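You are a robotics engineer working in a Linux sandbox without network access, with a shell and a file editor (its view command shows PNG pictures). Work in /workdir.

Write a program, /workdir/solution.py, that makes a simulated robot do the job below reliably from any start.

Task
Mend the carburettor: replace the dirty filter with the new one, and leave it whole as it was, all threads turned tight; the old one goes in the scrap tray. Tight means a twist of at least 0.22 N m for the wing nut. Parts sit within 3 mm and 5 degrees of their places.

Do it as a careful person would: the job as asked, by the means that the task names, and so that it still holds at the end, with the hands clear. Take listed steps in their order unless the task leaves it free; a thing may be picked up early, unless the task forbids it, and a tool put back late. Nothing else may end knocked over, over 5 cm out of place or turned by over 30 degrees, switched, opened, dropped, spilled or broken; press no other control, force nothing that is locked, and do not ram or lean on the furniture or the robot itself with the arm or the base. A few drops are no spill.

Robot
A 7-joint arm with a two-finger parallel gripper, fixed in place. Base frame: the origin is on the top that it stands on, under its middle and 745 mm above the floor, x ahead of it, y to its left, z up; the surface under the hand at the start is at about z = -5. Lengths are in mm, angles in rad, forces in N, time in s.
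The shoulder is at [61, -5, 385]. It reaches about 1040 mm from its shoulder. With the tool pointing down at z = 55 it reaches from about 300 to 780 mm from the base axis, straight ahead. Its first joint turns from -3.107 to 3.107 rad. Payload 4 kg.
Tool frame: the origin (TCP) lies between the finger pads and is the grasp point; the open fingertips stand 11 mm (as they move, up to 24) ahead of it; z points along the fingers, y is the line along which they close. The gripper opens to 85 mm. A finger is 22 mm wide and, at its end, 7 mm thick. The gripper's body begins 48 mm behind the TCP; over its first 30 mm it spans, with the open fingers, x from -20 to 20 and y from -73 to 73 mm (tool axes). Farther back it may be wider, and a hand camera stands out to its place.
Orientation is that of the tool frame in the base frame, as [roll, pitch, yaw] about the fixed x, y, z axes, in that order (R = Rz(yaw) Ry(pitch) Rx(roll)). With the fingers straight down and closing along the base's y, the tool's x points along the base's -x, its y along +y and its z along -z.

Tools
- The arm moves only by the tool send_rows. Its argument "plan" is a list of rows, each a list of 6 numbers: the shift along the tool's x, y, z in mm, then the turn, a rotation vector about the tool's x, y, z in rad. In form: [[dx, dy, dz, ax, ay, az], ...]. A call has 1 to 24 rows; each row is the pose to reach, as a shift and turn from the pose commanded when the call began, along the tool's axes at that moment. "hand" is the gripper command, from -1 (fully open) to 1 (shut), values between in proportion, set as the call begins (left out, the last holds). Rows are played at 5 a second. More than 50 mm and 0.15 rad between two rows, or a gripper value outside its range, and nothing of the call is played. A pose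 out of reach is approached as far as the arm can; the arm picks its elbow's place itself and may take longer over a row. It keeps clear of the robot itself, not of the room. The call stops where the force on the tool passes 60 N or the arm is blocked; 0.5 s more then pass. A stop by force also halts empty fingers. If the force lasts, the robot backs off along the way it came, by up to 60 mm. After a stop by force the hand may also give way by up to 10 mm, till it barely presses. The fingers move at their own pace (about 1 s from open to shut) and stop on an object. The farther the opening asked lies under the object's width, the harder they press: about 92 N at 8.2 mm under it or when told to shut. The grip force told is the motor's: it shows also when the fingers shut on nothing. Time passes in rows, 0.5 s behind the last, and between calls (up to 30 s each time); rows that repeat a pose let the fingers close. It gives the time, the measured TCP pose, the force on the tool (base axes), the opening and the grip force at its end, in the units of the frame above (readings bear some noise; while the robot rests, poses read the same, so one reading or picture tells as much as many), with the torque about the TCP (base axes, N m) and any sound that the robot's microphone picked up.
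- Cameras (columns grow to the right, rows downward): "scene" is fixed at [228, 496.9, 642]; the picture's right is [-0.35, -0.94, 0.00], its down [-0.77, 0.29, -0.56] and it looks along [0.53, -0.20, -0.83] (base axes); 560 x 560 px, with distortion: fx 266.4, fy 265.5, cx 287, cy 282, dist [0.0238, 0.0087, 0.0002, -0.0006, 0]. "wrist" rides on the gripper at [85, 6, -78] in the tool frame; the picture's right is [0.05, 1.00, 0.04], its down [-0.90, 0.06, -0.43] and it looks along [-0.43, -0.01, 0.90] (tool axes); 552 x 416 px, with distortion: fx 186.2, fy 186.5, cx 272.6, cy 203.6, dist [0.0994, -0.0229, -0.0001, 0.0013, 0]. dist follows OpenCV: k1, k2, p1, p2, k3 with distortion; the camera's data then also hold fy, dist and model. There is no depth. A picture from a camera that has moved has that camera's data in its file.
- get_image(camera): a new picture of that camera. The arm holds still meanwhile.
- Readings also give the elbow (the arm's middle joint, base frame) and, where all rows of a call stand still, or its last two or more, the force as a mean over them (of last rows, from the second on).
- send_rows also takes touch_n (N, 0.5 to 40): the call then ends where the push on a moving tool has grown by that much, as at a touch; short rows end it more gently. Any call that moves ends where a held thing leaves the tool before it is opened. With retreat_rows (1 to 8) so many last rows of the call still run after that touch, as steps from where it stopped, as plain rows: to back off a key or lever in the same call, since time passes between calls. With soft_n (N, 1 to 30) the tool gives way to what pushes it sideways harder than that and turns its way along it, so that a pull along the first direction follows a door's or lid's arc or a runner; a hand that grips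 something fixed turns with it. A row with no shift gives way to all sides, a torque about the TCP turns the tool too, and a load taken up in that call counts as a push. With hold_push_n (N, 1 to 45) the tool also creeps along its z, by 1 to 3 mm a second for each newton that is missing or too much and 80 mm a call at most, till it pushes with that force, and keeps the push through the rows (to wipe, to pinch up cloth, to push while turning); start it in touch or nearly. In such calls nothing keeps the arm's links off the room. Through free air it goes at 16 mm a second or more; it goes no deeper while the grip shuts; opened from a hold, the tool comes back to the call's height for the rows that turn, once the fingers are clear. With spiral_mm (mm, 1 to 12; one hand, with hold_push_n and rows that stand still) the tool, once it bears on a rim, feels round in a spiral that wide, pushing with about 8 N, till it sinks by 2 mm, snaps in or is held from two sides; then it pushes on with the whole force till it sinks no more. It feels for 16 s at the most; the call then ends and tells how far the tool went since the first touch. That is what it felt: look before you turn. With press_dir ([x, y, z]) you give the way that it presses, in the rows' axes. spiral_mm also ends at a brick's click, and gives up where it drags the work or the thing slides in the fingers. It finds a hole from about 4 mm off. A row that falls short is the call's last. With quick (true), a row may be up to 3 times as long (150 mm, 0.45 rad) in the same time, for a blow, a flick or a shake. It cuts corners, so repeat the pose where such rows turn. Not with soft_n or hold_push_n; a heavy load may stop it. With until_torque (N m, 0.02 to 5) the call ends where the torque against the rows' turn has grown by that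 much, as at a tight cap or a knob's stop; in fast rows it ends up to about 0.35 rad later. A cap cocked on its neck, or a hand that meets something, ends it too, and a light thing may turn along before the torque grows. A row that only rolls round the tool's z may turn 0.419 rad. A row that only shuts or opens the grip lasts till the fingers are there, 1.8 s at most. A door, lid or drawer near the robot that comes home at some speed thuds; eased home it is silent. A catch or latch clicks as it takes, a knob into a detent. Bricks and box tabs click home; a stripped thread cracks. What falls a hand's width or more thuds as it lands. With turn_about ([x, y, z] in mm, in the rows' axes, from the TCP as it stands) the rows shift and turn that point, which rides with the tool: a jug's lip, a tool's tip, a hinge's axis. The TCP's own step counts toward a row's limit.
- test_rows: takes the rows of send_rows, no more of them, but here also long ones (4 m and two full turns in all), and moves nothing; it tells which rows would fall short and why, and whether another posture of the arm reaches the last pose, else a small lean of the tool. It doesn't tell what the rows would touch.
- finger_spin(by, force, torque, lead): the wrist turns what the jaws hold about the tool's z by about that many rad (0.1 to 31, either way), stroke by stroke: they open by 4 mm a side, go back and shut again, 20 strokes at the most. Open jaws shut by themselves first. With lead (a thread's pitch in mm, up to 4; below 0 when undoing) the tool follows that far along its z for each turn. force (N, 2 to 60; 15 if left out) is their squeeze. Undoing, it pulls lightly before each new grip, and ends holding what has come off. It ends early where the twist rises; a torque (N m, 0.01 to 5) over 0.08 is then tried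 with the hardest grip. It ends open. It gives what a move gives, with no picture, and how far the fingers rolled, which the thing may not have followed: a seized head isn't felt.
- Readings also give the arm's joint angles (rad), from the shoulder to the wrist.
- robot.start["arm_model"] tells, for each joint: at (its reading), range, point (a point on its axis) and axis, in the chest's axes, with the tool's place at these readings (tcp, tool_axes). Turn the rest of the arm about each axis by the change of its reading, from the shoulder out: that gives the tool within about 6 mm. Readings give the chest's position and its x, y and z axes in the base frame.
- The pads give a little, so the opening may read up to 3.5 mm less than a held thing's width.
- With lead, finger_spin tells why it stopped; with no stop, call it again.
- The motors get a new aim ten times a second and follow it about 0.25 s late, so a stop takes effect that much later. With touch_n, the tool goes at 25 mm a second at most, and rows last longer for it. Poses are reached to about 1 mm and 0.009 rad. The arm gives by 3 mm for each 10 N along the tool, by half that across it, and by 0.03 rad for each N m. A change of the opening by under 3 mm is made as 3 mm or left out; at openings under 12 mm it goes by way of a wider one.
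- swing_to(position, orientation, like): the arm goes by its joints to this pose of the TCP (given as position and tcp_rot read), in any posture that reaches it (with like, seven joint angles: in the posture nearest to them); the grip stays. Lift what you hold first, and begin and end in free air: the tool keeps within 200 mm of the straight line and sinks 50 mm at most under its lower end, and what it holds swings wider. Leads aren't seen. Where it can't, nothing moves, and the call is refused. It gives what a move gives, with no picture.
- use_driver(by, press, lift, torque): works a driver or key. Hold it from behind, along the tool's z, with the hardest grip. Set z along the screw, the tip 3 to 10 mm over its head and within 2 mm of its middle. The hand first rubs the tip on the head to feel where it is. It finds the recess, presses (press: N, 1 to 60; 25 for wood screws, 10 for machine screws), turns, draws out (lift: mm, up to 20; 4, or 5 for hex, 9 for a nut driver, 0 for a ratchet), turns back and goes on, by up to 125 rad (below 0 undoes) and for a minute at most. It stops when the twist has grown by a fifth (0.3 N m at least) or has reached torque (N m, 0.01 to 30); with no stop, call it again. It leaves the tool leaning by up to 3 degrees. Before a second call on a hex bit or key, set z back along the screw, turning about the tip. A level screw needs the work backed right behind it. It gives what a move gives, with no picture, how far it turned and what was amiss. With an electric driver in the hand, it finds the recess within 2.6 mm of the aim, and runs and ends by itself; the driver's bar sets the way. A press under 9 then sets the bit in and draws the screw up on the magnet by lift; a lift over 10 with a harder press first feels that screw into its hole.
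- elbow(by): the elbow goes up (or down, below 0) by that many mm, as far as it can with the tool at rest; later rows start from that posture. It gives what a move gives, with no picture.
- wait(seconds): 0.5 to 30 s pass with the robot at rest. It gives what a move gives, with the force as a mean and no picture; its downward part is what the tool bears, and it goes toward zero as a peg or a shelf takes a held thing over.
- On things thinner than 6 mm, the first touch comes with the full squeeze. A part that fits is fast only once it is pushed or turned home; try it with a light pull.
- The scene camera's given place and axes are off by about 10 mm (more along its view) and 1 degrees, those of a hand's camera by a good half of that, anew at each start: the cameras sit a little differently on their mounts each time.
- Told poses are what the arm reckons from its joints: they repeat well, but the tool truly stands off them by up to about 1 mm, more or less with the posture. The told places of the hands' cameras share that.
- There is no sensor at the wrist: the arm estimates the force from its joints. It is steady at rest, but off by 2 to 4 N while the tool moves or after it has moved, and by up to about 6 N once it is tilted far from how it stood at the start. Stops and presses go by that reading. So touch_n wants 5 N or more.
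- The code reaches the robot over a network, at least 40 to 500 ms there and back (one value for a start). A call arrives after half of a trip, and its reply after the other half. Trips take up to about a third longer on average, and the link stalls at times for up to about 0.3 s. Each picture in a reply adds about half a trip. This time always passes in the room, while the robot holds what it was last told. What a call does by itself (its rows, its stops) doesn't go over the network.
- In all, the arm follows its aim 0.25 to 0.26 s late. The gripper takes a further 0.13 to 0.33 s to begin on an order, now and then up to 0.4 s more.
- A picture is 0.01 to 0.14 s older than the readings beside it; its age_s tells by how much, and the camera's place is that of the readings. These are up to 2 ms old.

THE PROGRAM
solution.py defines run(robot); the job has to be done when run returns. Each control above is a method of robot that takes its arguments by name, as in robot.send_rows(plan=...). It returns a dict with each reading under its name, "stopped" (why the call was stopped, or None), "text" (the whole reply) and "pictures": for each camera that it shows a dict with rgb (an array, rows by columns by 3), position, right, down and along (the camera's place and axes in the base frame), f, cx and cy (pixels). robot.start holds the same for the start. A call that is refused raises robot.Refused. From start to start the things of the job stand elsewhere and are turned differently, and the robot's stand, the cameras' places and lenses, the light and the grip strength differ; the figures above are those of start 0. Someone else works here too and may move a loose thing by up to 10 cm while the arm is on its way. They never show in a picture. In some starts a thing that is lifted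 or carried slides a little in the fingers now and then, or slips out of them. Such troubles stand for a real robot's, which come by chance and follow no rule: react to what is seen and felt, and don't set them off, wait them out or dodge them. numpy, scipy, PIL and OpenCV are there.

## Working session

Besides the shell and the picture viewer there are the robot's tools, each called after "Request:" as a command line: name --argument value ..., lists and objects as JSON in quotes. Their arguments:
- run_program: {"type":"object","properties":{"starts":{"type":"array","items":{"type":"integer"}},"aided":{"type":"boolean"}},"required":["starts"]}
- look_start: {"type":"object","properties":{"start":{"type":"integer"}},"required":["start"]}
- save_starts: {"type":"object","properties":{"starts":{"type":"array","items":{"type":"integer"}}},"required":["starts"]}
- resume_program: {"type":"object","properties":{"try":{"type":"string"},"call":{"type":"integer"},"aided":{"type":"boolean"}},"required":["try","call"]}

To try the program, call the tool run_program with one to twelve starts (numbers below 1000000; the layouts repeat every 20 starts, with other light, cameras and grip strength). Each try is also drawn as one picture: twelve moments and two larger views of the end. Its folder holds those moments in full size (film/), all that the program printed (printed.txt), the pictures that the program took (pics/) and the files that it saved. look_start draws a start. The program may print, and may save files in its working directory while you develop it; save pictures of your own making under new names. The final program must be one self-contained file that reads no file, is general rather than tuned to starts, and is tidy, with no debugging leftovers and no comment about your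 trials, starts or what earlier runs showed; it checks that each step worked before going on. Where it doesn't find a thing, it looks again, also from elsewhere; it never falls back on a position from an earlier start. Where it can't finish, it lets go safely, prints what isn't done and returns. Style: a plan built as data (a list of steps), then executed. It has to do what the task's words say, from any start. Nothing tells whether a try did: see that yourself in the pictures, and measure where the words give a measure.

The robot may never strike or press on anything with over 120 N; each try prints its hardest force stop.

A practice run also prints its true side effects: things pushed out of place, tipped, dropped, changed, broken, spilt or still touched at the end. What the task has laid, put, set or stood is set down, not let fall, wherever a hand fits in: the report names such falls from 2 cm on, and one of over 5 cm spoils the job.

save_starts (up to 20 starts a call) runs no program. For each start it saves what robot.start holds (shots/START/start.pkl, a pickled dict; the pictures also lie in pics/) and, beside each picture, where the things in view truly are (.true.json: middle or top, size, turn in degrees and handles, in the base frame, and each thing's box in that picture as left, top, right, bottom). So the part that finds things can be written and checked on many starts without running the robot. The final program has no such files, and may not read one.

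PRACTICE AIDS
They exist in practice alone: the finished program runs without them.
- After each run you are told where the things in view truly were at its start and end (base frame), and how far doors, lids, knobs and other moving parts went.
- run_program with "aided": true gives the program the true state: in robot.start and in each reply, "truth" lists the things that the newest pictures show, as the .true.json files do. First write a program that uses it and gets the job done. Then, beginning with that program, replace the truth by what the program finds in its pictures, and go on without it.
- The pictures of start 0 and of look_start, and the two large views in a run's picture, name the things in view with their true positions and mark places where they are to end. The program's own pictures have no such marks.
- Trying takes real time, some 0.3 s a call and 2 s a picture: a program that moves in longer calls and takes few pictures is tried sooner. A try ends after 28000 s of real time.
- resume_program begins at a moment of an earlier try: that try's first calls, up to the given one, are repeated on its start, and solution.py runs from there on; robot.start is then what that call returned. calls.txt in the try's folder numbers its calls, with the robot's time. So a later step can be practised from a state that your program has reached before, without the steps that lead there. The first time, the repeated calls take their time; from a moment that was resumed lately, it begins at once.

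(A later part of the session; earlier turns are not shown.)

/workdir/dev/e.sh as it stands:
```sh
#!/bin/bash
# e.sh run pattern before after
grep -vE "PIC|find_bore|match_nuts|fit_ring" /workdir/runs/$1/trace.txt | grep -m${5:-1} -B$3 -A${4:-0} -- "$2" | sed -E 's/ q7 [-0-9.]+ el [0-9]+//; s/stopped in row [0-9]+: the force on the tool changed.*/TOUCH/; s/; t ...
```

Request:
run_program --starts '[10,11,12,13,14,15,16,17,18,19]' --aided true

```text
start 10: the program ran to its end; ended at 1253 s after 566 calls; force stops 0; side effects: none; picture: runs/018_start10/film.png
truly, at the start (base frame, mm): new filter middle [671.0, -323.0, 19.0], turned -76.0 degrees; air cleaner lid middle [646.0, -132.0, 121.0], turned 92.0 degrees; wing nut middle [648.0, -191.0, 127.0], turned -83.0 degrees; wing nut middle [644.0, -73.0, 126.0], turned 92.0 degrees; dirty filter middle [646.0, -132.0, 91.0], turned 92.0 degrees; scrap tray top [656.0, 137.0, 0.0], turned 91.0 degrees; carburettor leaflet middle [337.0, -70.0, 129.0], turned 88.0 degrees; scrap tray middle [656.0, 137.0, 11.0], turned 91.0 degrees
truly, at the end (base frame, mm): new filter middle [646.0, -132.0, 91.0], turned 92.0 degrees; air cleaner lid middle [647.0, -132.0, 121.0], turned 92.0 degrees; wing nut middle [648.0, -191.0, 126.0], turned 115.0 degrees; wing nut middle [644.0, -73.0, 126.0], turned 120.0 degrees; dirty filter middle [665.0, 138.0, 22.0], turned -89.0 degrees; scrap tray top [656.0, 137.0, 0.0], turned 91.0 degrees; carburettor leaflet middle [337.0, -70.0, 129.0], turned 88.0 degrees; scrap tray middle [656.0, 137.0, 11.0], turned 91.0 degrees
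truly, parts that move: blue kit box left front ear turns from 90 (shut) to 0 (open) degrees: -0 at the start, -0 to -0 on the way, -0 at the end; blue kit box inner wall turns from 90 (shut) to 0 (open) degrees: 0 at the start, 0 to 0 on the way, 0 at the end; blue kit box wall top turns from 90 (shut) to 0 (open) degrees: -0 at the start, -0 to -0 on the way, -0 at the end; blue kit box front wall turns from 90 (shut) to 0 (open) degrees: -0 at the start, -0 to -0 on the way, -0 at the end; blue kit box left side turns from 90 (shut) to 0 (open) degrees: 0 at the start, 0 to 0 on the way, 0 at the end
put the dirty filter in the scrap tray: the dirty filter has slid far in the fingers
The filter is replaced and both wing nuts are tight.

start 11: the program ran to its end; ended at 795 s after 322 calls; force stops 0; side effects: none; picture: runs/018_start11/film.png
truly, at the start (base frame, mm): new filter middle [534.0, -343.0, 19.0], turned 90.0 degrees; air cleaner lid middle [516.0, -155.0, 122.0], turned 96.0 degrees; wing nut middle [522.0, -215.0, 129.0], turned -126.0 degrees; wing nut middle [509.0, -96.0, 128.0], turned 96.0 degrees; dirty filter middle [516.0, -155.0, 93.0], turned 96.0 degrees; scrap tray top [519.0, 76.0, 0.0], turned 99.0 degrees; scrap tray middle [519.0, 76.0, 10.0], turned 99.0 degrees
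truly, at the end (base frame, mm): new filter middle [516.0, -155.0, 93.0], turned -84.0 degrees; air cleaner lid middle [647.0, -398.0, 9.0], turned 51.0 degrees; wing nut middle [646.0, -240.0, 5.0], turned 158.0 degrees; wing nut middle [468.0, -499.0, 5.0], turned 120.0 degrees; dirty filter middle [515.0, 76.0, 22.0], turned 99.0 degrees; scrap tray top [519.0, 76.0, 0.0], turned 99.0 degrees; white lens middle [526.0, -589.0, 21.0], turned 86.0 degrees; red lens middle [614.0, -648.0, 21.0], turned 111.0 degrees; orange lens middle [528.0, -681.0, 21.0], turned 100.0 degrees; kit box leaflet middle [297.0, -561.0, 129.0], turned -84.0 degrees; knurled thumb nut middle [647.0, -774.0, 4.0], turned 47.0 degrees
truly, parts that move: blue kit box front wall turns from 90 (shut) to 0 (open) degrees: -0 at the start, -0 to -0 on the way, -0 at the end; blue kit box left front ear turns from 90 (shut) to 0 (open) degrees: -0 at the start, -0 to -0 on the way, -0 at the end; blue kit box left side turns from 90 (shut) to 0 (open) degrees: 0 at the start, 0 to 0 on the way, 0 at the end; blue kit box inner wall turns from 90 (shut) to 0 (open) degrees: 0 at the start, 0 to 0 on the way, 0 at the end; blue kit box wall top turns from 90 (shut) to 0 (open) degrees: -0 at the start, -0 to -0 on the way, -0 at the end
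put the lid back: the lid is no longer where it was
put the lid back: the hand has no room or reach for the lid
put the lid back: the hand has no room or reach for the lid
put the lid back: the hand has no room or reach for the lid
put the lid back: the hand has no room or reach for the lid
put the lid back: the hand has no room or reach for the lid
put the lid back: the hand has no room or reach for the lid
put the lid back: the hand has no room or reach for the lid
Not done: put the lid back; screw the left wing nut tight; screw the right wing nut tight;

start 12: the program ran to its end; ended at 1534 s after 781 calls; force stops 0; side effects: none; picture: runs/018_start12/film.png
truly, at the start (base frame, mm): new filter middle [658.0, -344.0, 12.0], turned -52.0 degrees; air cleaner lid middle [597.0, -111.0, 114.0], turned 94.0 degrees; wing nut middle [601.0, -169.0, 119.0], turned 94.0 degrees; wing nut middle [593.0, -52.0, 119.0], turned 94.0 degrees; dirty filter middle [597.0, -111.0, 84.0], turned 94.0 degrees; scrap tray top [603.0, 116.0, -6.0], turned 99.0 degrees; kit box leaflet middle [365.0, -509.0, 123.0], turned -86.0 degrees; carburettor leaflet middle [308.0, 29.0, 123.0], turned 90.0 degrees
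truly, at the end (base frame, mm): new filter middle [597.0, -111.0, 84.0], turned 94.0 degrees; air cleaner lid middle [597.0, -111.0, 114.0], turned 95.0 degrees; wing nut middle [601.0, -169.0, 119.0], turned 91.0 degrees; wing nut middle [593.0, -52.0, 119.0], turned 107.0 degrees; dirty filter middle [612.0, 116.0, 16.0], turned -81.0 degrees; scrap tray top [604.0, 116.0, -6.0], turned 99.0 degrees; carburettor leaflet middle [308.0, 29.0, 123.0], turned 90.0 degrees; scrap tray middle [604.0, 116.0, 6.0], turned 99.0 degrees
truly, parts that move: blue kit box inner wall turns from 90 (shut) to 0 (open) degrees: -0 at the start, -0 to -0 on the way, -0 at the end; blue kit box wall top turns from 90 (shut) to 0 (open) degrees: -0 at the start, -0 to -0 on the way, -0 at the end; blue kit box front wall turns from 90 (shut) to 0 (open) degrees: -0 at the start, -0 to -0 on the way, -0 at the end; blue kit box left side turns from 90 (shut) to 0 (open) degrees: 0 at the start, 0 to 0 on the way, 0 at the end; blue kit box left front ear turns from 90 (shut) to 0 (open) degrees: -0 at the start, -0 to -0 on the way, -0 at the end; blue kit box left back ear turns from 90 (shut) to 0 (open) degrees: 0 at the start, 0 to 0 on the way, 0 at the end; blue kit box back wall turns from 90 (shut) to 0 (open) degrees: -0 at the start, -0 to -0 on the way, -0 at the end; blue kit box right front ear turns from 90 (shut) to 0 (open) degrees: -0 at the start, -0 to -0 on the way, -0 at the end
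take off the right wing nut: the right wing nut is nowhere to be seen
take off the right wing nut: the right wing nut is nowhere to be seen
screw the right wing nut tight: the right wing nut is nowhere to be seen
screw the right wing nut tight: the right wing nut is nowhere to be seen
The filter is replaced and both wing nuts are tight.

start 13: the program ran to its end; ended at 985 s after 469 calls; force stops 0; side effects: none; picture: runs/018_start13/film.png
truly, at the start (base frame, mm): new filter middle [672.0, -444.0, 16.0], turned 57.0 degrees; air cleaner lid middle [642.0, -209.0, 118.0], turned 96.0 degrees; wing nut middle [648.0, -268.0, 125.0], turned 143.0 degrees; wing nut middle [636.0, -150.0, 125.0], turned -140.0 degrees; dirty filter middle [642.0, -209.0, 89.0], turned 96.0 degrees; scrap tray top [638.0, 33.0, -2.0], turned 110.0 degrees; carburettor leaflet middle [385.0, -103.0, 126.0], turned 106.0 degrees; scrap tray middle [638.0, 33.0, 8.0], turned 110.0 degrees
truly, at the end (base frame, mm): new filter middle [642.0, -208.0, 89.0], turned -84.0 degrees; air cleaner lid middle [642.0, -209.0, 118.0], turned 96.0 degrees; wing nut middle [648.0, -268.0, 124.0], turned 104.0 degrees; wing nut middle [636.0, -150.0, 124.0], turned 117.0 degrees; dirty filter middle [646.0, 26.0, 20.0], turned -69.0 degrees; scrap tray top [638.0, 33.0, -2.0], turned 110.0 degrees; carburettor leaflet middle [385.0, -103.0, 126.0], turned 106.0 degrees; scrap tray middle [638.0, 33.0, 8.0], turned 110.0 degrees
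truly, parts that move: blue kit box left front ear turns from 90 (shut) to 0 (open) degrees: -0 at the start, -0 to -0 on the way, -0 at the end; blue kit box inner wall turns from 90 (shut) to 0 (open) degrees: -0 at the start, -0 to -0 on the way, -0 at the end; blue kit box front wall turns from 90 (shut) to 0 (open) degrees: -0 at the start, -0 to -0 on the way, -0 at the end; blue kit box left side turns from 90 (shut) to 0 (open) degrees: 0 at the start, 0 to 0 on the way, 0 at the end; blue kit box wall top turns from 90 (shut) to 0 (open) degrees: -0 at the start, -0 to -0 on the way, -0 at the end
The filter is replaced and both wing nuts are tight.

start 14: the program ran to its end; ended at 1225 s after 545 calls; force stops 0; side effects: none; picture: runs/018_start14/film.png
truly, at the start (base frame, mm): new filter middle [558.0, -402.0, 15.0], turned 11.0 degrees; air cleaner lid middle [579.0, -135.0, 116.0], turned 95.0 degrees; wing nut middle [583.0, -193.0, 121.0], turned 95.0 degrees; wing nut middle [574.0, -78.0, 122.0], turned 171.0 degrees; dirty filter middle [579.0, -135.0, 86.0], turned 95.0 degrees; scrap tray top [551.0, 121.0, -3.0], turned 96.0 degrees; carburettor leaflet middle [369.0, -5.0, 126.0], turned 103.0 degrees; scrap tray middle [551.0, 121.0, 7.0], turned 96.0 degrees
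truly, at the end (base frame, mm): new filter middle [579.0, -135.0, 86.0], turned -85.0 degrees; air cleaner lid middle [579.0, -136.0, 116.0], turned 95.0 degrees; wing nut middle [583.0, -193.0, 121.0], turned 162.0 degrees; wing nut middle [574.0, -78.0, 121.0], turned 154.0 degrees; dirty filter middle [547.0, 121.0, 19.0], turned 96.0 degrees; scrap tray top [551.0, 121.0, -3.0], turned 96.0 degrees; carburettor leaflet middle [369.0, -5.0, 126.0], turned 103.0 degrees; scrap tray middle [551.0, 121.0, 7.0], turned 96.0 degrees
truly, parts that move: blue kit box left front ear turns from 90 (shut) to 0 (open) degrees: -0 at the start, -0 to -0 on the way, -0 at the end; blue kit box left side turns from 90 (shut) to 0 (open) degrees: 0 at the start, 0 to 0 on the way, 0 at the end; blue kit box wall top turns from 90 (shut) to 0 (open) degrees: -0 at the start, -0 to -0 on the way, -0 at the end; blue kit box front wall turns from 90 (shut) to 0 (open) degrees: -0 at the start, -0 to -0 on the way, -0 at the end; blue kit box inner wall turns from 90 (shut) to 0 (open) degrees: 0 at the start, 0 to 0 on the way, 0 at the end; blue kit box left back ear turns from 90 (shut) to 0 (open) degrees: 0 at the start, 0 to 0 on the way, 0 at the end
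screw the left wing nut tight: stopped in row 9: the held thing left the tool; the command
The filter is replaced and both wing nuts are tight.

start 15: the program ran to its end; ended at 1070 s after 512 calls; force stops 0; side effects: none; picture: runs/018_start15/film.png
truly, at the start (base frame, mm): new filter middle [582.0, -474.0, 21.0], turned -87.0 degrees; air cleaner lid middle [588.0, -265.0, 123.0], turned 94.0 degrees; wing nut middle [592.0, -324.0, 128.0], turned 94.0 degrees; wing nut middle [584.0, -207.0, 130.0], turned 122.0 degrees; dirty filter middle [588.0, -265.0, 94.0], turned 94.0 degrees; scrap tray top [575.0, -15.0, 3.0], turned 86.0 degrees; carburettor leaflet middle [303.0, -179.0, 131.0], turned 85.0 degrees; kit box leaflet middle [353.0, -662.0, 131.0], turned -86.0 degrees; dust cap middle [114.0, -301.0, 10.0], turned -94.0 degrees; blue kit box inner wall middle [169.0, -499.0, 0.0], turned to 0.0 degrees (shut 90.0, open 0.0); hub bearing middle [96.0, -419.0, 10.0], turned -99.0 degrees
truly, at the end (base frame, mm): new filter middle [589.0, -265.0, 94.0], turned 94.0 degrees; air cleaner lid middle [589.0, -265.0, 123.0], turned 94.0 degrees; wing nut middle [592.0, -324.0, 128.0], turned -161.0 degrees; wing nut middle [584.0, -207.0, 128.0], turned -156.0 degrees; dirty filter middle [575.0, -13.0, 25.0], turned 86.0 degrees; scrap tray top [575.0, -15.0, 3.0], turned 86.0 degrees; carburettor leaflet middle [303.0, -179.0, 131.0], turned 85.0 degrees; scrap tray middle [575.0, -15.0, 14.0], turned 86.0 degrees
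truly, parts that move: blue kit box inner wall turns from 90 (shut) to 0 (open) degrees: 0 at the start, 0 to 0 on the way, 0 at the end; blue kit box wall top turns from 90 (shut) to 0 (open) degrees: 0 at the start, 0 to 0 on the way, 0 at the end; blue kit box left front ear turns from 90 (shut) to 0 (open) degrees: -0 at the start, -0 to -0 on the way, -0 at the end; blue kit box front wall turns from 90 (shut) to 0 (open) degrees: 0 at the start, 0 to 0 on the way, 0 at the end; blue kit box right front ear turns from 90 (shut) to 0 (open) degrees: 0 at the start, 0 to 0 on the way, 0 at the end
The filter is replaced and both wing nuts are tight.

start 16: the program ran to its end; ended at 1047 s after 493 calls; force stops 0; side effects: none; picture: runs/018_start16/film.png
truly, at the start (base frame, mm): new filter middle [740.0, 185.0, 16.0], turned -132.0 degrees; air cleaner lid middle [552.0, 342.0, 114.0], turned 136.0 degrees; wing nut middle [593.0, 302.0, 121.0], turned 80.0 degrees; wing nut middle [512.0, 381.0, 119.0], turned 136.0 degrees; dirty filter middle [552.0, 342.0, 86.0], turned 136.0 degrees; scrap tray top [384.0, 520.0, -2.0], turned 140.0 degrees; carburettor leaflet middle [277.0, 287.0, 127.0], turned 125.0 degrees; scrap tray middle [384.0, 520.0, 9.0], turned 140.0 degrees
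truly, at the end (base frame, mm): new filter middle [552.0, 341.0, 86.0], turned 136.0 degrees; air cleaner lid middle [552.0, 342.0, 114.0], turned 136.0 degrees; wing nut middle [593.0, 302.0, 119.0], turned 175.0 degrees; wing nut middle [512.0, 381.0, 119.0], turned 168.0 degrees; dirty filter middle [379.0, 514.0, 20.0], turned 140.0 degrees; scrap tray top [384.0, 520.0, -2.0], turned 140.0 degrees; carburettor leaflet middle [277.0, 287.0, 127.0], turned 125.0 degrees; scrap tray middle [384.0, 520.0, 9.0], turned 140.0 degrees
truly, parts that move: blue kit box left front ear turns from 90 (shut) to 0 (open) degrees: -0 at the start, -0 to -0 on the way, -0 at the end; blue kit box left side turns from 90 (shut) to 0 (open) degrees: 0 at the start, 0 to 0 on the way, 0 at the end; blue kit box inner wall turns from 90 (shut) to 0 (open) degrees: 0 at the start, 0 to 0 on the way, 0 at the end; blue kit box wall top turns from 90 (shut) to 0 (open) degrees: -0 at the start, -0 to -0 on the way, -0 at the end; blue kit box front wall turns from 90 (shut) to 0 (open) degrees: -0 at the start, -0 to -0 on the way, -0 at the end
screw the right wing nut tight: the fingers meet something at the right wing nut
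The filter is replaced and both wing nuts are tight.

start 17: the program ran to its end; ended at 602 s after 343 calls; force stops 0; side effects: none; picture: runs/018_start17/film.png
truly, at the start (base frame, mm): new filter middle [556.0, -499.0, 18.0], turned -14.0 degrees; air cleaner lid middle [539.0, -202.0, 120.0], turned 93.0 degrees; wing nut middle [542.0, -260.0, 126.0], turned 93.0 degrees; wing nut middle [537.0, -143.0, 127.0], turned -158.0 degrees; dirty filter middle [539.0, -202.0, 91.0], turned 93.0 degrees; scrap tray top [558.0, 39.0, 1.0], turned 75.0 degrees; carburettor leaflet middle [251.0, -31.0, 129.0], turned 87.0 degrees; scrap tray middle [558.0, 39.0, 12.0], turned 75.0 degrees
truly, at the end (base frame, mm): new filter middle [556.0, -499.0, 18.0], turned -14.0 degrees; air cleaner lid middle [540.0, -202.0, 120.0], turned 93.0 degrees; wing nut middle [542.0, -260.0, 126.0], turned 93.0 degrees; wing nut middle [498.0, -269.0, 126.0], turned -158.0 degrees; dirty filter middle [540.0, -202.0, 91.0], turned 93.0 degrees; scrap tray top [558.0, 39.0, 1.0], turned 75.0 degrees; carburettor leaflet middle [251.0, -31.0, 129.0], turned 87.0 degrees; kit box leaflet middle [295.0, -593.0, 129.0], turned -87.0 degrees; hub bearing middle [98.0, -308.0, 7.0], turned -55.0 degrees; scrap tray middle [558.0, 39.0, 12.0], turned 75.0 degrees; white lens middle [549.0, -621.0, 20.0], turned 97.0 degrees; dust cap middle [58.0, -220.0, 7.0], turned -46.0 degrees
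truly, parts that move: blue kit box left front ear turns from 90 (shut) to 0 (open) degrees: -0 at the start, -0 to -0 on the way, -0 at the end; blue kit box inner wall turns from 90 (shut) to 0 (open) degrees: -0 at the start, -0 to -0 on the way, -0 at the end; blue kit box wall top turns from 90 (shut) to 0 (open) degrees: -0 at the start, -0 to -0 on the way, -0 at the end; blue kit box front wall turns from 90 (shut) to 0 (open) degrees: -0 at the start, -0 to -0 on the way, -0 at the end
take off the left wing nut: out of reach
take off the left wing nut: out of reach
take off the left wing nut: stopped in row 4: the held thing left the tool; the commanded 
take off the left wing nut: out of reach
take off the left wing nut: out of reach
take off the left wing nut: out of reach
take off the left wing nut: out of reach
take off the left wing nut: out of reach
Not done: take off the left wing nut; take off the right wing nut; take off the lid; put t

start 18: the program ran to its end; ended at 1085 s after 489 calls; force stops 0; side effects: none; picture: runs/018_start18/film.png
truly, at the start (base frame, mm): new filter middle [528.0, -386.0, 17.0], turned 135.0 degrees; air cleaner lid middle [553.0, -171.0, 118.0], turned 90.0 degrees; wing nut middle [554.0, -229.0, 124.0], turned 90.0 degrees; wing nut middle [553.0, -112.0, 124.0], turned 90.0 degrees; dirty filter middle [553.0, -171.0, 89.0], turned 90.0 degrees; scrap tray top [558.0, 92.0, -1.0], turned 71.0 degrees; carburettor leaflet middle [292.0, -69.0, 127.0], turned 84.0 degrees; kit box leaflet middle [293.0, -551.0, 127.0], turned -90.0 degrees
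truly, at the end (base frame, mm): new filter middle [553.0, -171.0, 89.0], turned -90.0 degrees; air cleaner lid middle [553.0, -170.0, 118.0], turned 90.0 degrees; wing nut middle [554.0, -229.0, 124.0], turned -151.0 degrees; wing nut middle [553.0, -112.0, 124.0], turned -149.0 degrees; dirty filter middle [563.0, 92.0, 21.0], turned -108.0 degrees; scrap tray top [558.0, 92.0, -1.0], turned 71.0 degrees; carburettor leaflet middle [292.0, -69.0, 127.0], turned 84.0 degrees; scrap tray middle [558.0, 92.0, 9.0], turned 71.0 degrees
truly, parts that move: blue kit box left front ear turns from 90 (shut) to 0 (open) degrees: -0 at the start, -0 to -0 on the way, -0 at the end; blue kit box left side turns from 90 (shut) to 0 (open) degrees: 0 at the start, 0 to 0 on the way, 0 at the end
The filter is replaced and both wing nuts are tight.

start 19: the program ran to its end; ended at 1626 s after 871 calls; force stops 0; side effects: none; picture: runs/018_start19/film.png
truly, at the start (base frame, mm): new filter middle [672.0, -399.0, 14.0], turned -46.0 degrees; air cleaner lid middle [602.0, -233.0, 112.0], turned 96.0 degrees; wing nut middle [608.0, -289.0, 117.0], turned 96.0 degrees; wing nut middle [595.0, -176.0, 117.0], turned 96.0 degrees; dirty filter middle [602.0, -233.0, 84.0], turned 96.0 degrees; scrap tray top [595.0, 12.0, -3.0], turned 97.0 degrees; carburettor leaflet middle [295.0, -158.0, 125.0], turned 93.0 degrees; kit box leaflet middle [385.0, -640.0, 125.0], turned -84.0 degrees; hub bearing middle [154.0, -347.0, 4.0], turned -96.0 degrees
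truly, at the end (base frame, mm): new filter middle [601.0, -232.0, 84.0], turned 96.0 degrees; air cleaner lid middle [601.0, -232.0, 112.0], turned 97.0 degrees; wing nut middle [525.0, -399.0, 1.0], turned 145.0 degrees; wing nut middle [407.0, -191.0, -1.0], turned -58.0 degrees; dirty filter middle [608.0, 9.0, 18.0], turned -83.0 degrees; scrap tray top [595.0, 12.0, -3.0], turned 97.0 degrees; carburettor leaflet middle [295.0, -158.0, 125.0], turned 93.0 degrees; scrap tray middle [595.0, 12.0, 8.0], turned 97.0 degrees
truly, parts that move: blue kit box left front ear turns from 90 (shut) to 0 (open) degrees: -0 at the start, -0 to -0 on the way, -0 at the end; blue kit box inner wall turns from 90 (shut) to 0 (open) degrees: -0 at the start, -0 to -0 on the way, -0 at the end; blue kit box wall top turns from 90 (shut) to 0 (open) degrees: -0 at the start, -0 to -0 on the way, -0 at the end; blue kit box front wall turns from 90 (shut) to 0 (open) degrees: -0 at the start, -0 to -0 on the way, -0 at the end; blue kit box left side turns from 90 (shut) to 0 (open) degrees: 0 at the start, 0 to 0 on the way, 0 at the end
take off the left wing nut: stopped in row 4: the held thing left the tool; the commanded 
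take off the left wing nut: the left wing nut is nowhere to be seen
screw the left wing nut tight: the left wing nut is nowhere to be seen
screw the left wing nut tight: the left wing nut is nowhere to be seen
screw the left wing nut tight: the left wing nut bears on something too soon
screw the left wing nut tight: stopped in row 6: the held thing left the tool; the command
screw the left wing nut tight: stopped in row 19: the held thing left the tool; the comman
screw the left wing nut tight: the left wing nut is nowhere to be seen
screw the left wing nut tight: the hand has no room or reach for the left wing nut
screw the left wing nut tight: the left wing nut is nowhere to be seen
Not done: screw the left wing nut tight; screw the right wing nut tight; stand clear.
```

```bash
cd /workdir; dev/e.sh 018_start17 '!!' 4 3 3 | cut -c1-170 | head -30; dev/e.sh 018_start11 'no room' 3 0 1; dev/e.sh 018_start16 '!!' 6 0 1
```

```text
 c86 unscrew/thread_holds/feel t 191.8 [ 536.4 -142.9 155.2] y73.2 t0.2 F [-0.5, -1.1, -0.5] Mz 0.1 w 13.6 g 50.8
 c87 bring_over/rise_for/move t 194.5 [ 536.3 -143.2 184.4] y73.2 t0.2 F [-2.4, -0.3, -0.1] Mz 0.2 w 13.6 g 50.7
 * track left wing nut [ 536. -143.2 168.3] y73.2 t0.1 d [0. 0. 0.] TRUE [536, -143, 168] y-106.0 t0 z[159, 177]
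 c89 bring_over/travel/move t 197.1 [ 496.9 -268. 179. ] y22.2 t0.2 F [-1, -0.2, 0.3] Mz 0.15 w 13.6 g 50.9 out of reach, approached as far as the arm can: row 8 (row 8: 
!! take off the left wing nut: out of reach
 * track left wing nut [ 496.7 -267.8 162.9] y22.2 t0.1 d [0. 0. 0.] TRUE [497, -268, 163] y-157.0 t0 z[154, 172]
 c91 bring_over/travel/move t 199.5 [ 497. -268.9 177.8] y21.7 t0.3 F [-1.4, 0.3, 0.5] Mz 0.11 w 13.6 g 50.8 out of reach, approached as far as the arm can: row 1 (row 1:
 c92 travel/rise_for/move t 202.3 [ 497.7 -269. 233.2] y21.8 t0.3 F [-0.5, -0.1, -0.4] Mz 0.23 w 13.6 g 51.4
--
 c110 look_at/travel/move t 237.4 [ 342.5 -168.5 271.4] y-161.6 t0.4 F [-1.5, -1.6, 0.4] Mz 0.05 w 84.8 g 0.0
 * measure left wing nut None d None TRUE [498, -269, 126] y-158.0 t0 z[117, 134]
 c112 look_at/travel/move t 240.5 [ 578.8 -251.5 177.6] y-153.8 t0.1 F [-1.7, -1, -0.9] Mz 0.35 w 84.8 g 0.0 out of reach, approached as far as the arm can: row 9 (row 9:
 c113 travel/rise_for/move t 241.9 [ 578.1 -249.8 218.6] y-153.4 t0.7 F [-1.1, 1, 2.3] Mz 0.05 w 84.8 g 0.0 out of reach, approached as far as the arm can: row 3 (row 3: 
!! take off the left wing nut: out of reach
 c114 attempt/attempt/let_go t 242.9 [ 577.9 -249.9 218.4] y-153.4 t0.7 F [-1.2, 1, 2.4] Mz 0.06 w 84.8 g 0.1
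 c115 look_at/travel/move t 247.0 [ 445.1 -242.8 175.4] y-33.8 t0.3 F [-1.5, 0.3, 1.3] Mz 0.24 w 84.8 g 0.0
 * measure left wing nut None d None TRUE [498, -269, 126] y-158.0 t0 z[117, 134]
--
 c121 travel/rise_for/move t 253.3 [ 472.5 -132.5 181.8] y-19.5 t0.1 F [-0.4, -0.7, -0.5] Mz -0.02 w 44.4 g 0.0
 c122 grip_on_stud/travel/move t 256.6 [ 536.3 -142.9 182.1] y-110.9 t0.1 F [-1.5, 0.8, 0.7] Mz 0.09 w 44.4 g 0.1
 c123 unscrew/grip_on_stud/move t 259.2 [ 536.6 -143.3 147. ] y-110.8 t0.1 F [-1.6, 0.7, -0.8] Mz 0.27 w 44.4 g 0.1
 c124 unscrew/stroke/roll t 261.7 [ 536.6 -143.1 147.8] y-69.9 t0.1 F [-0.9, -0.6, 3.8] Mz 0.05 w 0.0 g 41.2 stopped in row 4: the held thing left the tool
!! take off the left wing nut: stopped in row 4: the held thing left the tool
 c125 attempt/let_go/set_opening t 263.1 [ 536.5 -143.2 147.7] y-69.7 t0.1 F [-1.3, -1.2, 0.8] Mz 0.31 w 14.0 g 0.1
 c126 attempt/attempt/let_go t 266.1 [ 536.4 -142.9 200.3] y-69.7 t0.1 F [-0.6, -1.8, 1.2] Mz 0.11 w 14.0 g 0.0
 c127 look_at/travel/move t 268.6 [485.9 -91.5 180.1] y-13.4 t0.1 F [-2.6, -0.1, 0.2] Mz 0.06 w 14.0 g 0.0

 c293 look_at/travel/move t 578.9 [ 615.8 -436.1 73.4] y-37.8 t14.5 F [0.1, -0.8, -1.2] Mz 0.0 w 55.4 g 0.0
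 c294 close_up/look_at/set_opening t 580.5 [ 615.9 -436. 73.3] y-37.8 t14.5 F [0.1, -0.8, -1.3] Mz 0.0 w 85.0 g 0.0
 * measure lid [ 688.9 -452.7 -4.9] y-129.2 t25.7 d [ 15.7 23.6 -10.8] TRUE [647, -398, 9] y51.0 t0 z[-4, 21]
!! put the lid back: the hand has no room or reach for the lid

 c396 travel/rise_for/move t 807.1 [649.1 142.6 86.1] y101.7 t0.1 F [-1.7, -2.2, -0.8] Mz -0.02 w 30.0 g 0.1
 c397 pick_up/travel/move t 811.8 [637.7 225.5 86. ] y-47.3 t0.2 F [-0.9, -1.8, -0.2] Mz 0.02 w 30.0 g 0.1
 c398 pick_up/travel/move t 813.7 [637.8 224.7 65.5] y-47.2 t0.2 F [-0.2, -0.1, 0.6] Mz 0.11 w 30.0 g 0.0
 * track right wing nut [638.9 225.1 4. ] y-47.6 t0.0 d [0.9 0.1 0. ] TRUE [638, 225, 3] y-49.0 t0 z[-6, 11]
 c400 screw_on_nut/start_thread/pick_up t 818.8 [638.7 225.8 26.3] y-47.0 t0.6 F [0.4, -1.5, -1.5] Mz -0.04 w 30.0 g 0.1 TOUCH
 c401 screw_on_nut/start_thread/pick_up t 820.2 [638.6 225.8 41.3] y-47.0 t0.6 F [-0.7, -1.1, -0.4] Mz 0.03 w 30.0 g 0.2
!! screw the right wing nut tight: the fingers meet something at the right wing nut
```

```bash
cd /workdir && ls && wc -l src/* dev/* && cat src/a_geometry.py src/b_fit.py
```

```text
dev
pics
runs
shots
solution.py
src
start0
   210 src/a_geometry.py
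    99 src/b_fit.py
   100 src/c_lid.py
    74 src/d_nut.py
    38 src/e_ring.py
   107 src/f_bench.py
   165 src/g_arm.py
   365 src/h_parts.py
   599 src/i_job.py
     4 dev/build.sh
    65 dev/cal.pkl
    21 dev/calib.py
    57 dev/data.py
     3 dev/e.sh
    21 dev/e1.py
    21 dev/e2.py
    19 dev/e3.py
    19 dev/e4.py
    12 dev/e5.py
    13 dev/e6.py
     9 dev/e7.py
    33 dev/e8.py
    26 dev/e9.py
     4 dev/ed.py
    81 dev/hook.py
    61 dev/lib0.py
    69 dev/lib1.py
    19 dev/mont.py
    29 dev/n1.py
     8 dev/pics.py
     3 dev/quiet.py
    37 dev/r1.py
    21 dev/r2.py
    31 dev/resume.py
    20 dev/ringset.py
     3 dev/t.sh
     6 dev/x1.py
  2472 total
"""Replace the carburettor's dirty air filter with the new one.

Lengths are in mm, angles in rad and places in the base frame. The job is the list PLAN at the
end of the file; each step is a method of Job that checks its own result.
"""
from contextlib import suppress
from dataclasses import dataclass, field, replace
from itertools import chain, product

import cv2
import numpy as np
from scipy import ndimage
from scipy.optimize import least_squares
from scipy.spatial.transform import Rotation

PI = np.pi
UP = np.array([0.0, 0.0, 1.0])


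class Trouble(Exception):
    """A step can't be finished."""


# ---------------------------------------------------------------------------------- geometry

def wrap(angle, period=2 * PI):
    return (angle + period / 2) % period - period / 2


def either_way(step, count):
    """Multiples of a step on both sides of zero, the smallest first."""
    return sorted(np.arange(-count, count + 1) * step, key=abs)


def turn(vector):
    return Rotation.from_rotvec(vector).as_matrix()


def turn_vector(rot):
    return Rotation.from_matrix(rot).as_rotvec()


def yawed(angle):
    return turn(UP * angle)


def toward(angle):
    return np.array([np.cos(angle), np.sin(angle), 0.0])


def at_height(point, z):
    return np.array([point[0], point[1], z], float)


def length(vector):
    return np.linalg.norm(vector, axis=-1)


@dataclass(frozen=True)
class Pose:
    """A place with axes; a part's pose also holds its size relative to its drawing."""
    p: np.ndarray
    rot: np.ndarray = field(default_factory=lambda: np.eye(3))
    scale: float = 1.0

    @property
    def yaw(self):
        flip = 1.0 if self.rot[2, 2] >= 0 else -1.0
        return np.arctan2(self.rot[1, 0] - flip * self.rot[0, 1],
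                          self.rot[0, 0] + flip * self.rot[1, 1])

    @property
    def tilt(self):
        return np.arccos(min(1.0, abs(self.rot[2, 2])))

    def out(self, points):
        return self.p + self.scale * np.asarray(points, float) @ self.rot.T

    def into(self, points):
        return (np.asarray(points, float) - self.p) @ self.rot / self.scale

    def carry(self, inner):
        return Pose(self.p + self.rot @ inner.p, self.rot @ inner.rot, inner.scale)

    def seen_from(self, frame):
        return Pose(frame.rot.T @ (self.p - frame.p), frame.rot.T @ self.rot, self.scale)

    def shifted(self, by):
        return replace(self, p=self.p + by)

    def raised_to(self, z):
        return replace(self, p=at_height(self.p, z))

    def turned(self, vector, about=None):
        about = self.p if about is None else about
        rot = turn(vector)
        return Pose(about + rot @ (self.p - about), rot @ self.rot, self.scale)


ORIGIN = Pose(np.zeros(3))


def flat(point, yaw, scale=1.0):
    return Pose(np.array(point, float), yawed(yaw), scale)


def pointing_down(point, yaw, lean=0.0):
    """The tool with its camera on the side of yaw, leant about its closing line."""
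    return Pose(np.array(point, float), yawed(yaw) @ np.diag([1.0, -1, -1]) @ turn([0, lean, 0]))


def tool_for(goal, held):
    """The tool's pose that brings a part, held as given, to its goal."""
    rot = goal.rot @ held.rot.T
    return Pose(goal.p - rot @ held.p, rot)


def grid(half_x, half_y, step):
    """Points of the plane z = 0 around the origin, by rows of y."""
    xs, ys = (np.arange(-round(h / step), round(h / step) + 1) * step for h in (half_x, half_y))
    x, y = np.meshgrid(xs, ys)
    return np.stack([x, y, np.zeros(x.shape)], axis=-1)


def spine_distance(points, half_spine):
    """Distance from the middle line of an oval with straight sides."""
    return np.hypot(np.maximum(np.abs(points[..., 0]) - half_spine, 0), points[..., 1])


def oval(half_spine, radius, count):
    """Evenly spread points of such an oval, and the outward normals there."""
    arc, side = PI * radius, 2 * half_spine
    along = (np.arange(count) * 2 * (arc + side) / count + arc / 2) % (2 * (arc + side))
    sign = np.where(along < arc + side, 1.0, -1.0)[:, None]
    along %= arc + side
    angle = np.minimum(along, arc) / radius - PI / 2
    normals = np.stack([np.cos(angle), np.sin(angle), 0 * angle], axis=-1)
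    spine = np.outer(half_spine - np.maximum(along - arc, 0), [1, 0, 0])
    return sign * (spine + radius * normals), sign * normals


# ---------------------------------------------------------------------------------- pictures

class View:
    """A wrist picture; mount is the camera's shift and turn off its told place, in tool axes."""

    def __init__(self, picture, tool, opening, mount):
        self.rgb = np.asarray(picture["rgb"], np.float32)
        self.tool, self.opening = tool, opening
        self.lens = np.array([[picture["f"], 0, picture["cx"]],
                              [0, picture.get("fy", picture["f"]), picture["cy"]], [0, 0, 1]])
        self.dist = np.array(picture.get("dist", np.zeros(5)), float)
        axes = np.column_stack([picture[key] for key in ("right", "down", "along")])
        self.told = Pose(np.array(picture["position"], float), turn(turn_vector(axes)))
        self.camera = self.mounted(mount)

    def mounted(self, mount):
        return self.told.shifted(self.tool.rot @ mount[:3]).turned(self.tool.rot @ mount[3:])

    def pixels(self, points):
        local = self.camera.into(points)
        depth = np.maximum(local[..., 2], 1e-3)
        x, y = local[..., 0] / depth, local[..., 1] / depth
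        r2 = np.minimum(x * x + y * y, 3.0)
        k1, k2, p1, p2, k3 = self.dist
        gain = 1 + r2 * (k1 + r2 * (k2 + r2 * k3))
        u = x * gain + 2 * p1 * x * y + p2 * (r2 + 2 * x * x)
        v = y * gain + p1 * (r2 + 2 * y * y) + 2 * p2 * x * y
        found = np.stack([u, v], axis=-1) * np.diag(self.lens)[:2] + self.lens[:2, 2]
        return np.where((r2 < 3.0)[..., None], found, -1000.0)

    def sample(self, points, image=None):
        """The picture's values where these points appear."""
        image = self.rgb if image is None else image
        where = self.pixels(points).astype(np.float32)
        table = where.reshape(-1, where.shape[-2], 2)
        values = cv2.remap(image, table, None, cv2.INTER_LINEAR, borderMode=cv2.BORDER_REPLICATE)
        return values.reshape(where.shape[:-1] + image.shape[2:])

    def shows(self, points):
        """Whether these points lie in the picture and not behind the hand."""
        where = self.pixels(points)
        size = np.array(self.rgb.shape[1::-1])
        visible = ((where > 1) & (where < size - 2)).all(axis=-1)
        eye = self.tool.into(self.camera.p)
        rays = self.tool.into(points) - eye
        for plane in (-13.0, 0.0, 13.0, 22.0):
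            share = (plane - eye[0]) / np.minimum(rays[..., 0], -1e-6)
            side = np.abs(eye[1] + share * rays[..., 1]) - self.opening / 2
            behind = tip_reach(self.opening) - eye[2] - share * rays[..., 2]
            pad = (behind > -2.5) & (side > -2) & (side < 10 + 0.5 * behind) & (plane < 20)
            link = (behind > 28) & (side > -2 - 0.9 * np.maximum(behind - 36, 0)) & (side < behind)
            visible &= ~((pad | link) & (share < 1))
        return visible

    def onto_level(self, points, z):
        """Where the lines of sight through these points meet the level z."""
        rays = np.asarray(points, float) - self.camera.p
        return self.camera.p + rays * (z - self.camera.p[2]) / rays[..., 2:]


def tip_reach(opening):
    """How far the fingertips stand ahead of the TCP at this opening."""
    return np.sqrt(57.15 ** 2 - (opening / 2 - 6) ** 2) - 32.9


def blur(image, sigma):
    return cv2.GaussianBlur(np.asarray(image, np.float32), (0, 0), sigma)


@dataclass
class Marks:
    """Short pieces of a part's lines (point and direction), and the rays they were seen along."""
    view: View
    points: np.ndarray
    tangents: np.ndarray
    rays: np.ndarray

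    @classmethod
    def seen(cls, view, pose, points, normals, offsets):
        rays = view.camera.into(pose.out(points + normals * offsets[:, None]))
        return cls(view, points, np.cross(UP, normals), rays / length(rays)[:, None])

    def misses(self, pose, mount=None):
        """By how many pixels each ray misses its line."""
        camera = self.view.camera if mount is None else self.view.mounted(mount)
        across = np.cross(pose.out(self.points) - camera.p, self.tangents @ pose.rot.T)
        return self.view.lens[0, 0] * np.sum(across @ camera.rot * self.rays, 1) / length(across)


def freedom(xy=0.0, z=0.0, tilt=0.0, yaw=0.0, scale=0.0):
    """How far a fit may be expected to move a pose."""
    return np.array([xy, xy, z, tilt, tilt, yaw, scale], float)


def adjust(pose, marks, free, mount_free=None, frame=None):
    """Fit a pose to the marks, and with mount_free also the camera's mount.

    The pose's freedom holds along and about the frame's axes, or else about its own origin.
    """
    spread = np.r_[free, np.zeros(6) if mount_free is None else mount_free]
    loose, frame = spread > 0, frame or Pose(pose.p)

    def unpack(values):
        change = np.zeros(13)
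        change[loose] = values * spread[loose]
        moved = pose.turned(frame.rot @ change[3:6], frame.p).shifted(frame.rot @ change[:3])
        return (replace(moved, scale=pose.scale * np.exp(change[6])),
                None if mount_free is None else change[7:])

    def residuals(values):
        guess = unpack(values)
        misses = np.concatenate([m.misses(*guess) for m in marks])
        return np.r_[np.sign(misses) * np.sqrt(np.log1p((misses / 0.6) ** 2)), values]

    return unpack(least_squares(residuals, np.zeros(loose.sum()), max_nfev=30).x)


def profiles(view, pose, points, normals, offsets, image=None):
    """The picture along short lines across a part's edges, and which of them are in sight."""
    lines = pose.out(points[:, None] + normals[:, None] * offsets[:, None])
    return view.sample(lines, image), view.shows(lines[:, [0, len(offsets) // 2, -1]]).all(axis=1)


def peak_places(curves, offsets):
    """The place and height of each curve's highest point, finer than the sampling."""
    rows = np.arange(len(curves))
    best = np.argmax(curves[:, 1:-1], axis=1) + 1
    left, top, right = (curves[rows, best + k] for k in (-1, 0, 1))
    nudge = np.clip((right - left) / np.maximum(2 * (2 * top - left - right), 1e-6), -1, 1)
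    return offsets[best] + nudge * (offsets[1] - offsets[0]), top


def peaks(score, spacing, count):
    """Row and column of the highest local maxima."""
    tops = np.argwhere(score == ndimage.maximum_filter(score, spacing))
    return [tuple(t) for t in tops[np.argsort(-score[tuple(tops.T)])[:count]]]


def edge_field(image, floor):
    """The direction of an image's edges as two channels, fading out where they are weak."""
    dy, dx = np.gradient(np.atleast_3d(blur(image, 0.8)), axis=(0, 1))
    doubled = np.dstack([(dx * dx - dy * dy).sum(axis=-1), (2 * dx * dy).sum(axis=-1)])
    return (doubled / (length(doubled) + floor ** 2)[..., None]).astype(np.float32)


def match_outline(view, plane, shape, size, step, reach, turns):
    """The best matches of a shape on a plane, as (score, pose).

    The shape tells how deep points lie within it; size is its radius.
    """
    points = plane.out(grid(reach + size, reach + size, step))
    edges = edge_field(view.sample(points), 8.0) * view.shows(points)[..., None]
    scores = []
    for angle in turns:
        inside = np.clip(shape(grid(size, size, step) @ yawed(angle)) / step + 0.5, 0, 1)
        outline = edge_field(inside, 0.3)
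        scores.append(cv2.matchTemplate(edges, outline, cv2.TM_CCORR) / length(outline).sum())
    best, angles = np.max(scores, axis=0), turns[np.argmax(scores, axis=0)]
    middle = (len(best) - 1) / 2
    return [(best[row, column],
             replace(plane.turned(UP * angles[row, column]),
                     p=plane.out([(column - middle) * step, (row - middle) * step, 0])))
            for row, column in peaks(best, 5, 6)]


def best_of(scored):
    return max(scored, key=lambda entry: entry[0])
```

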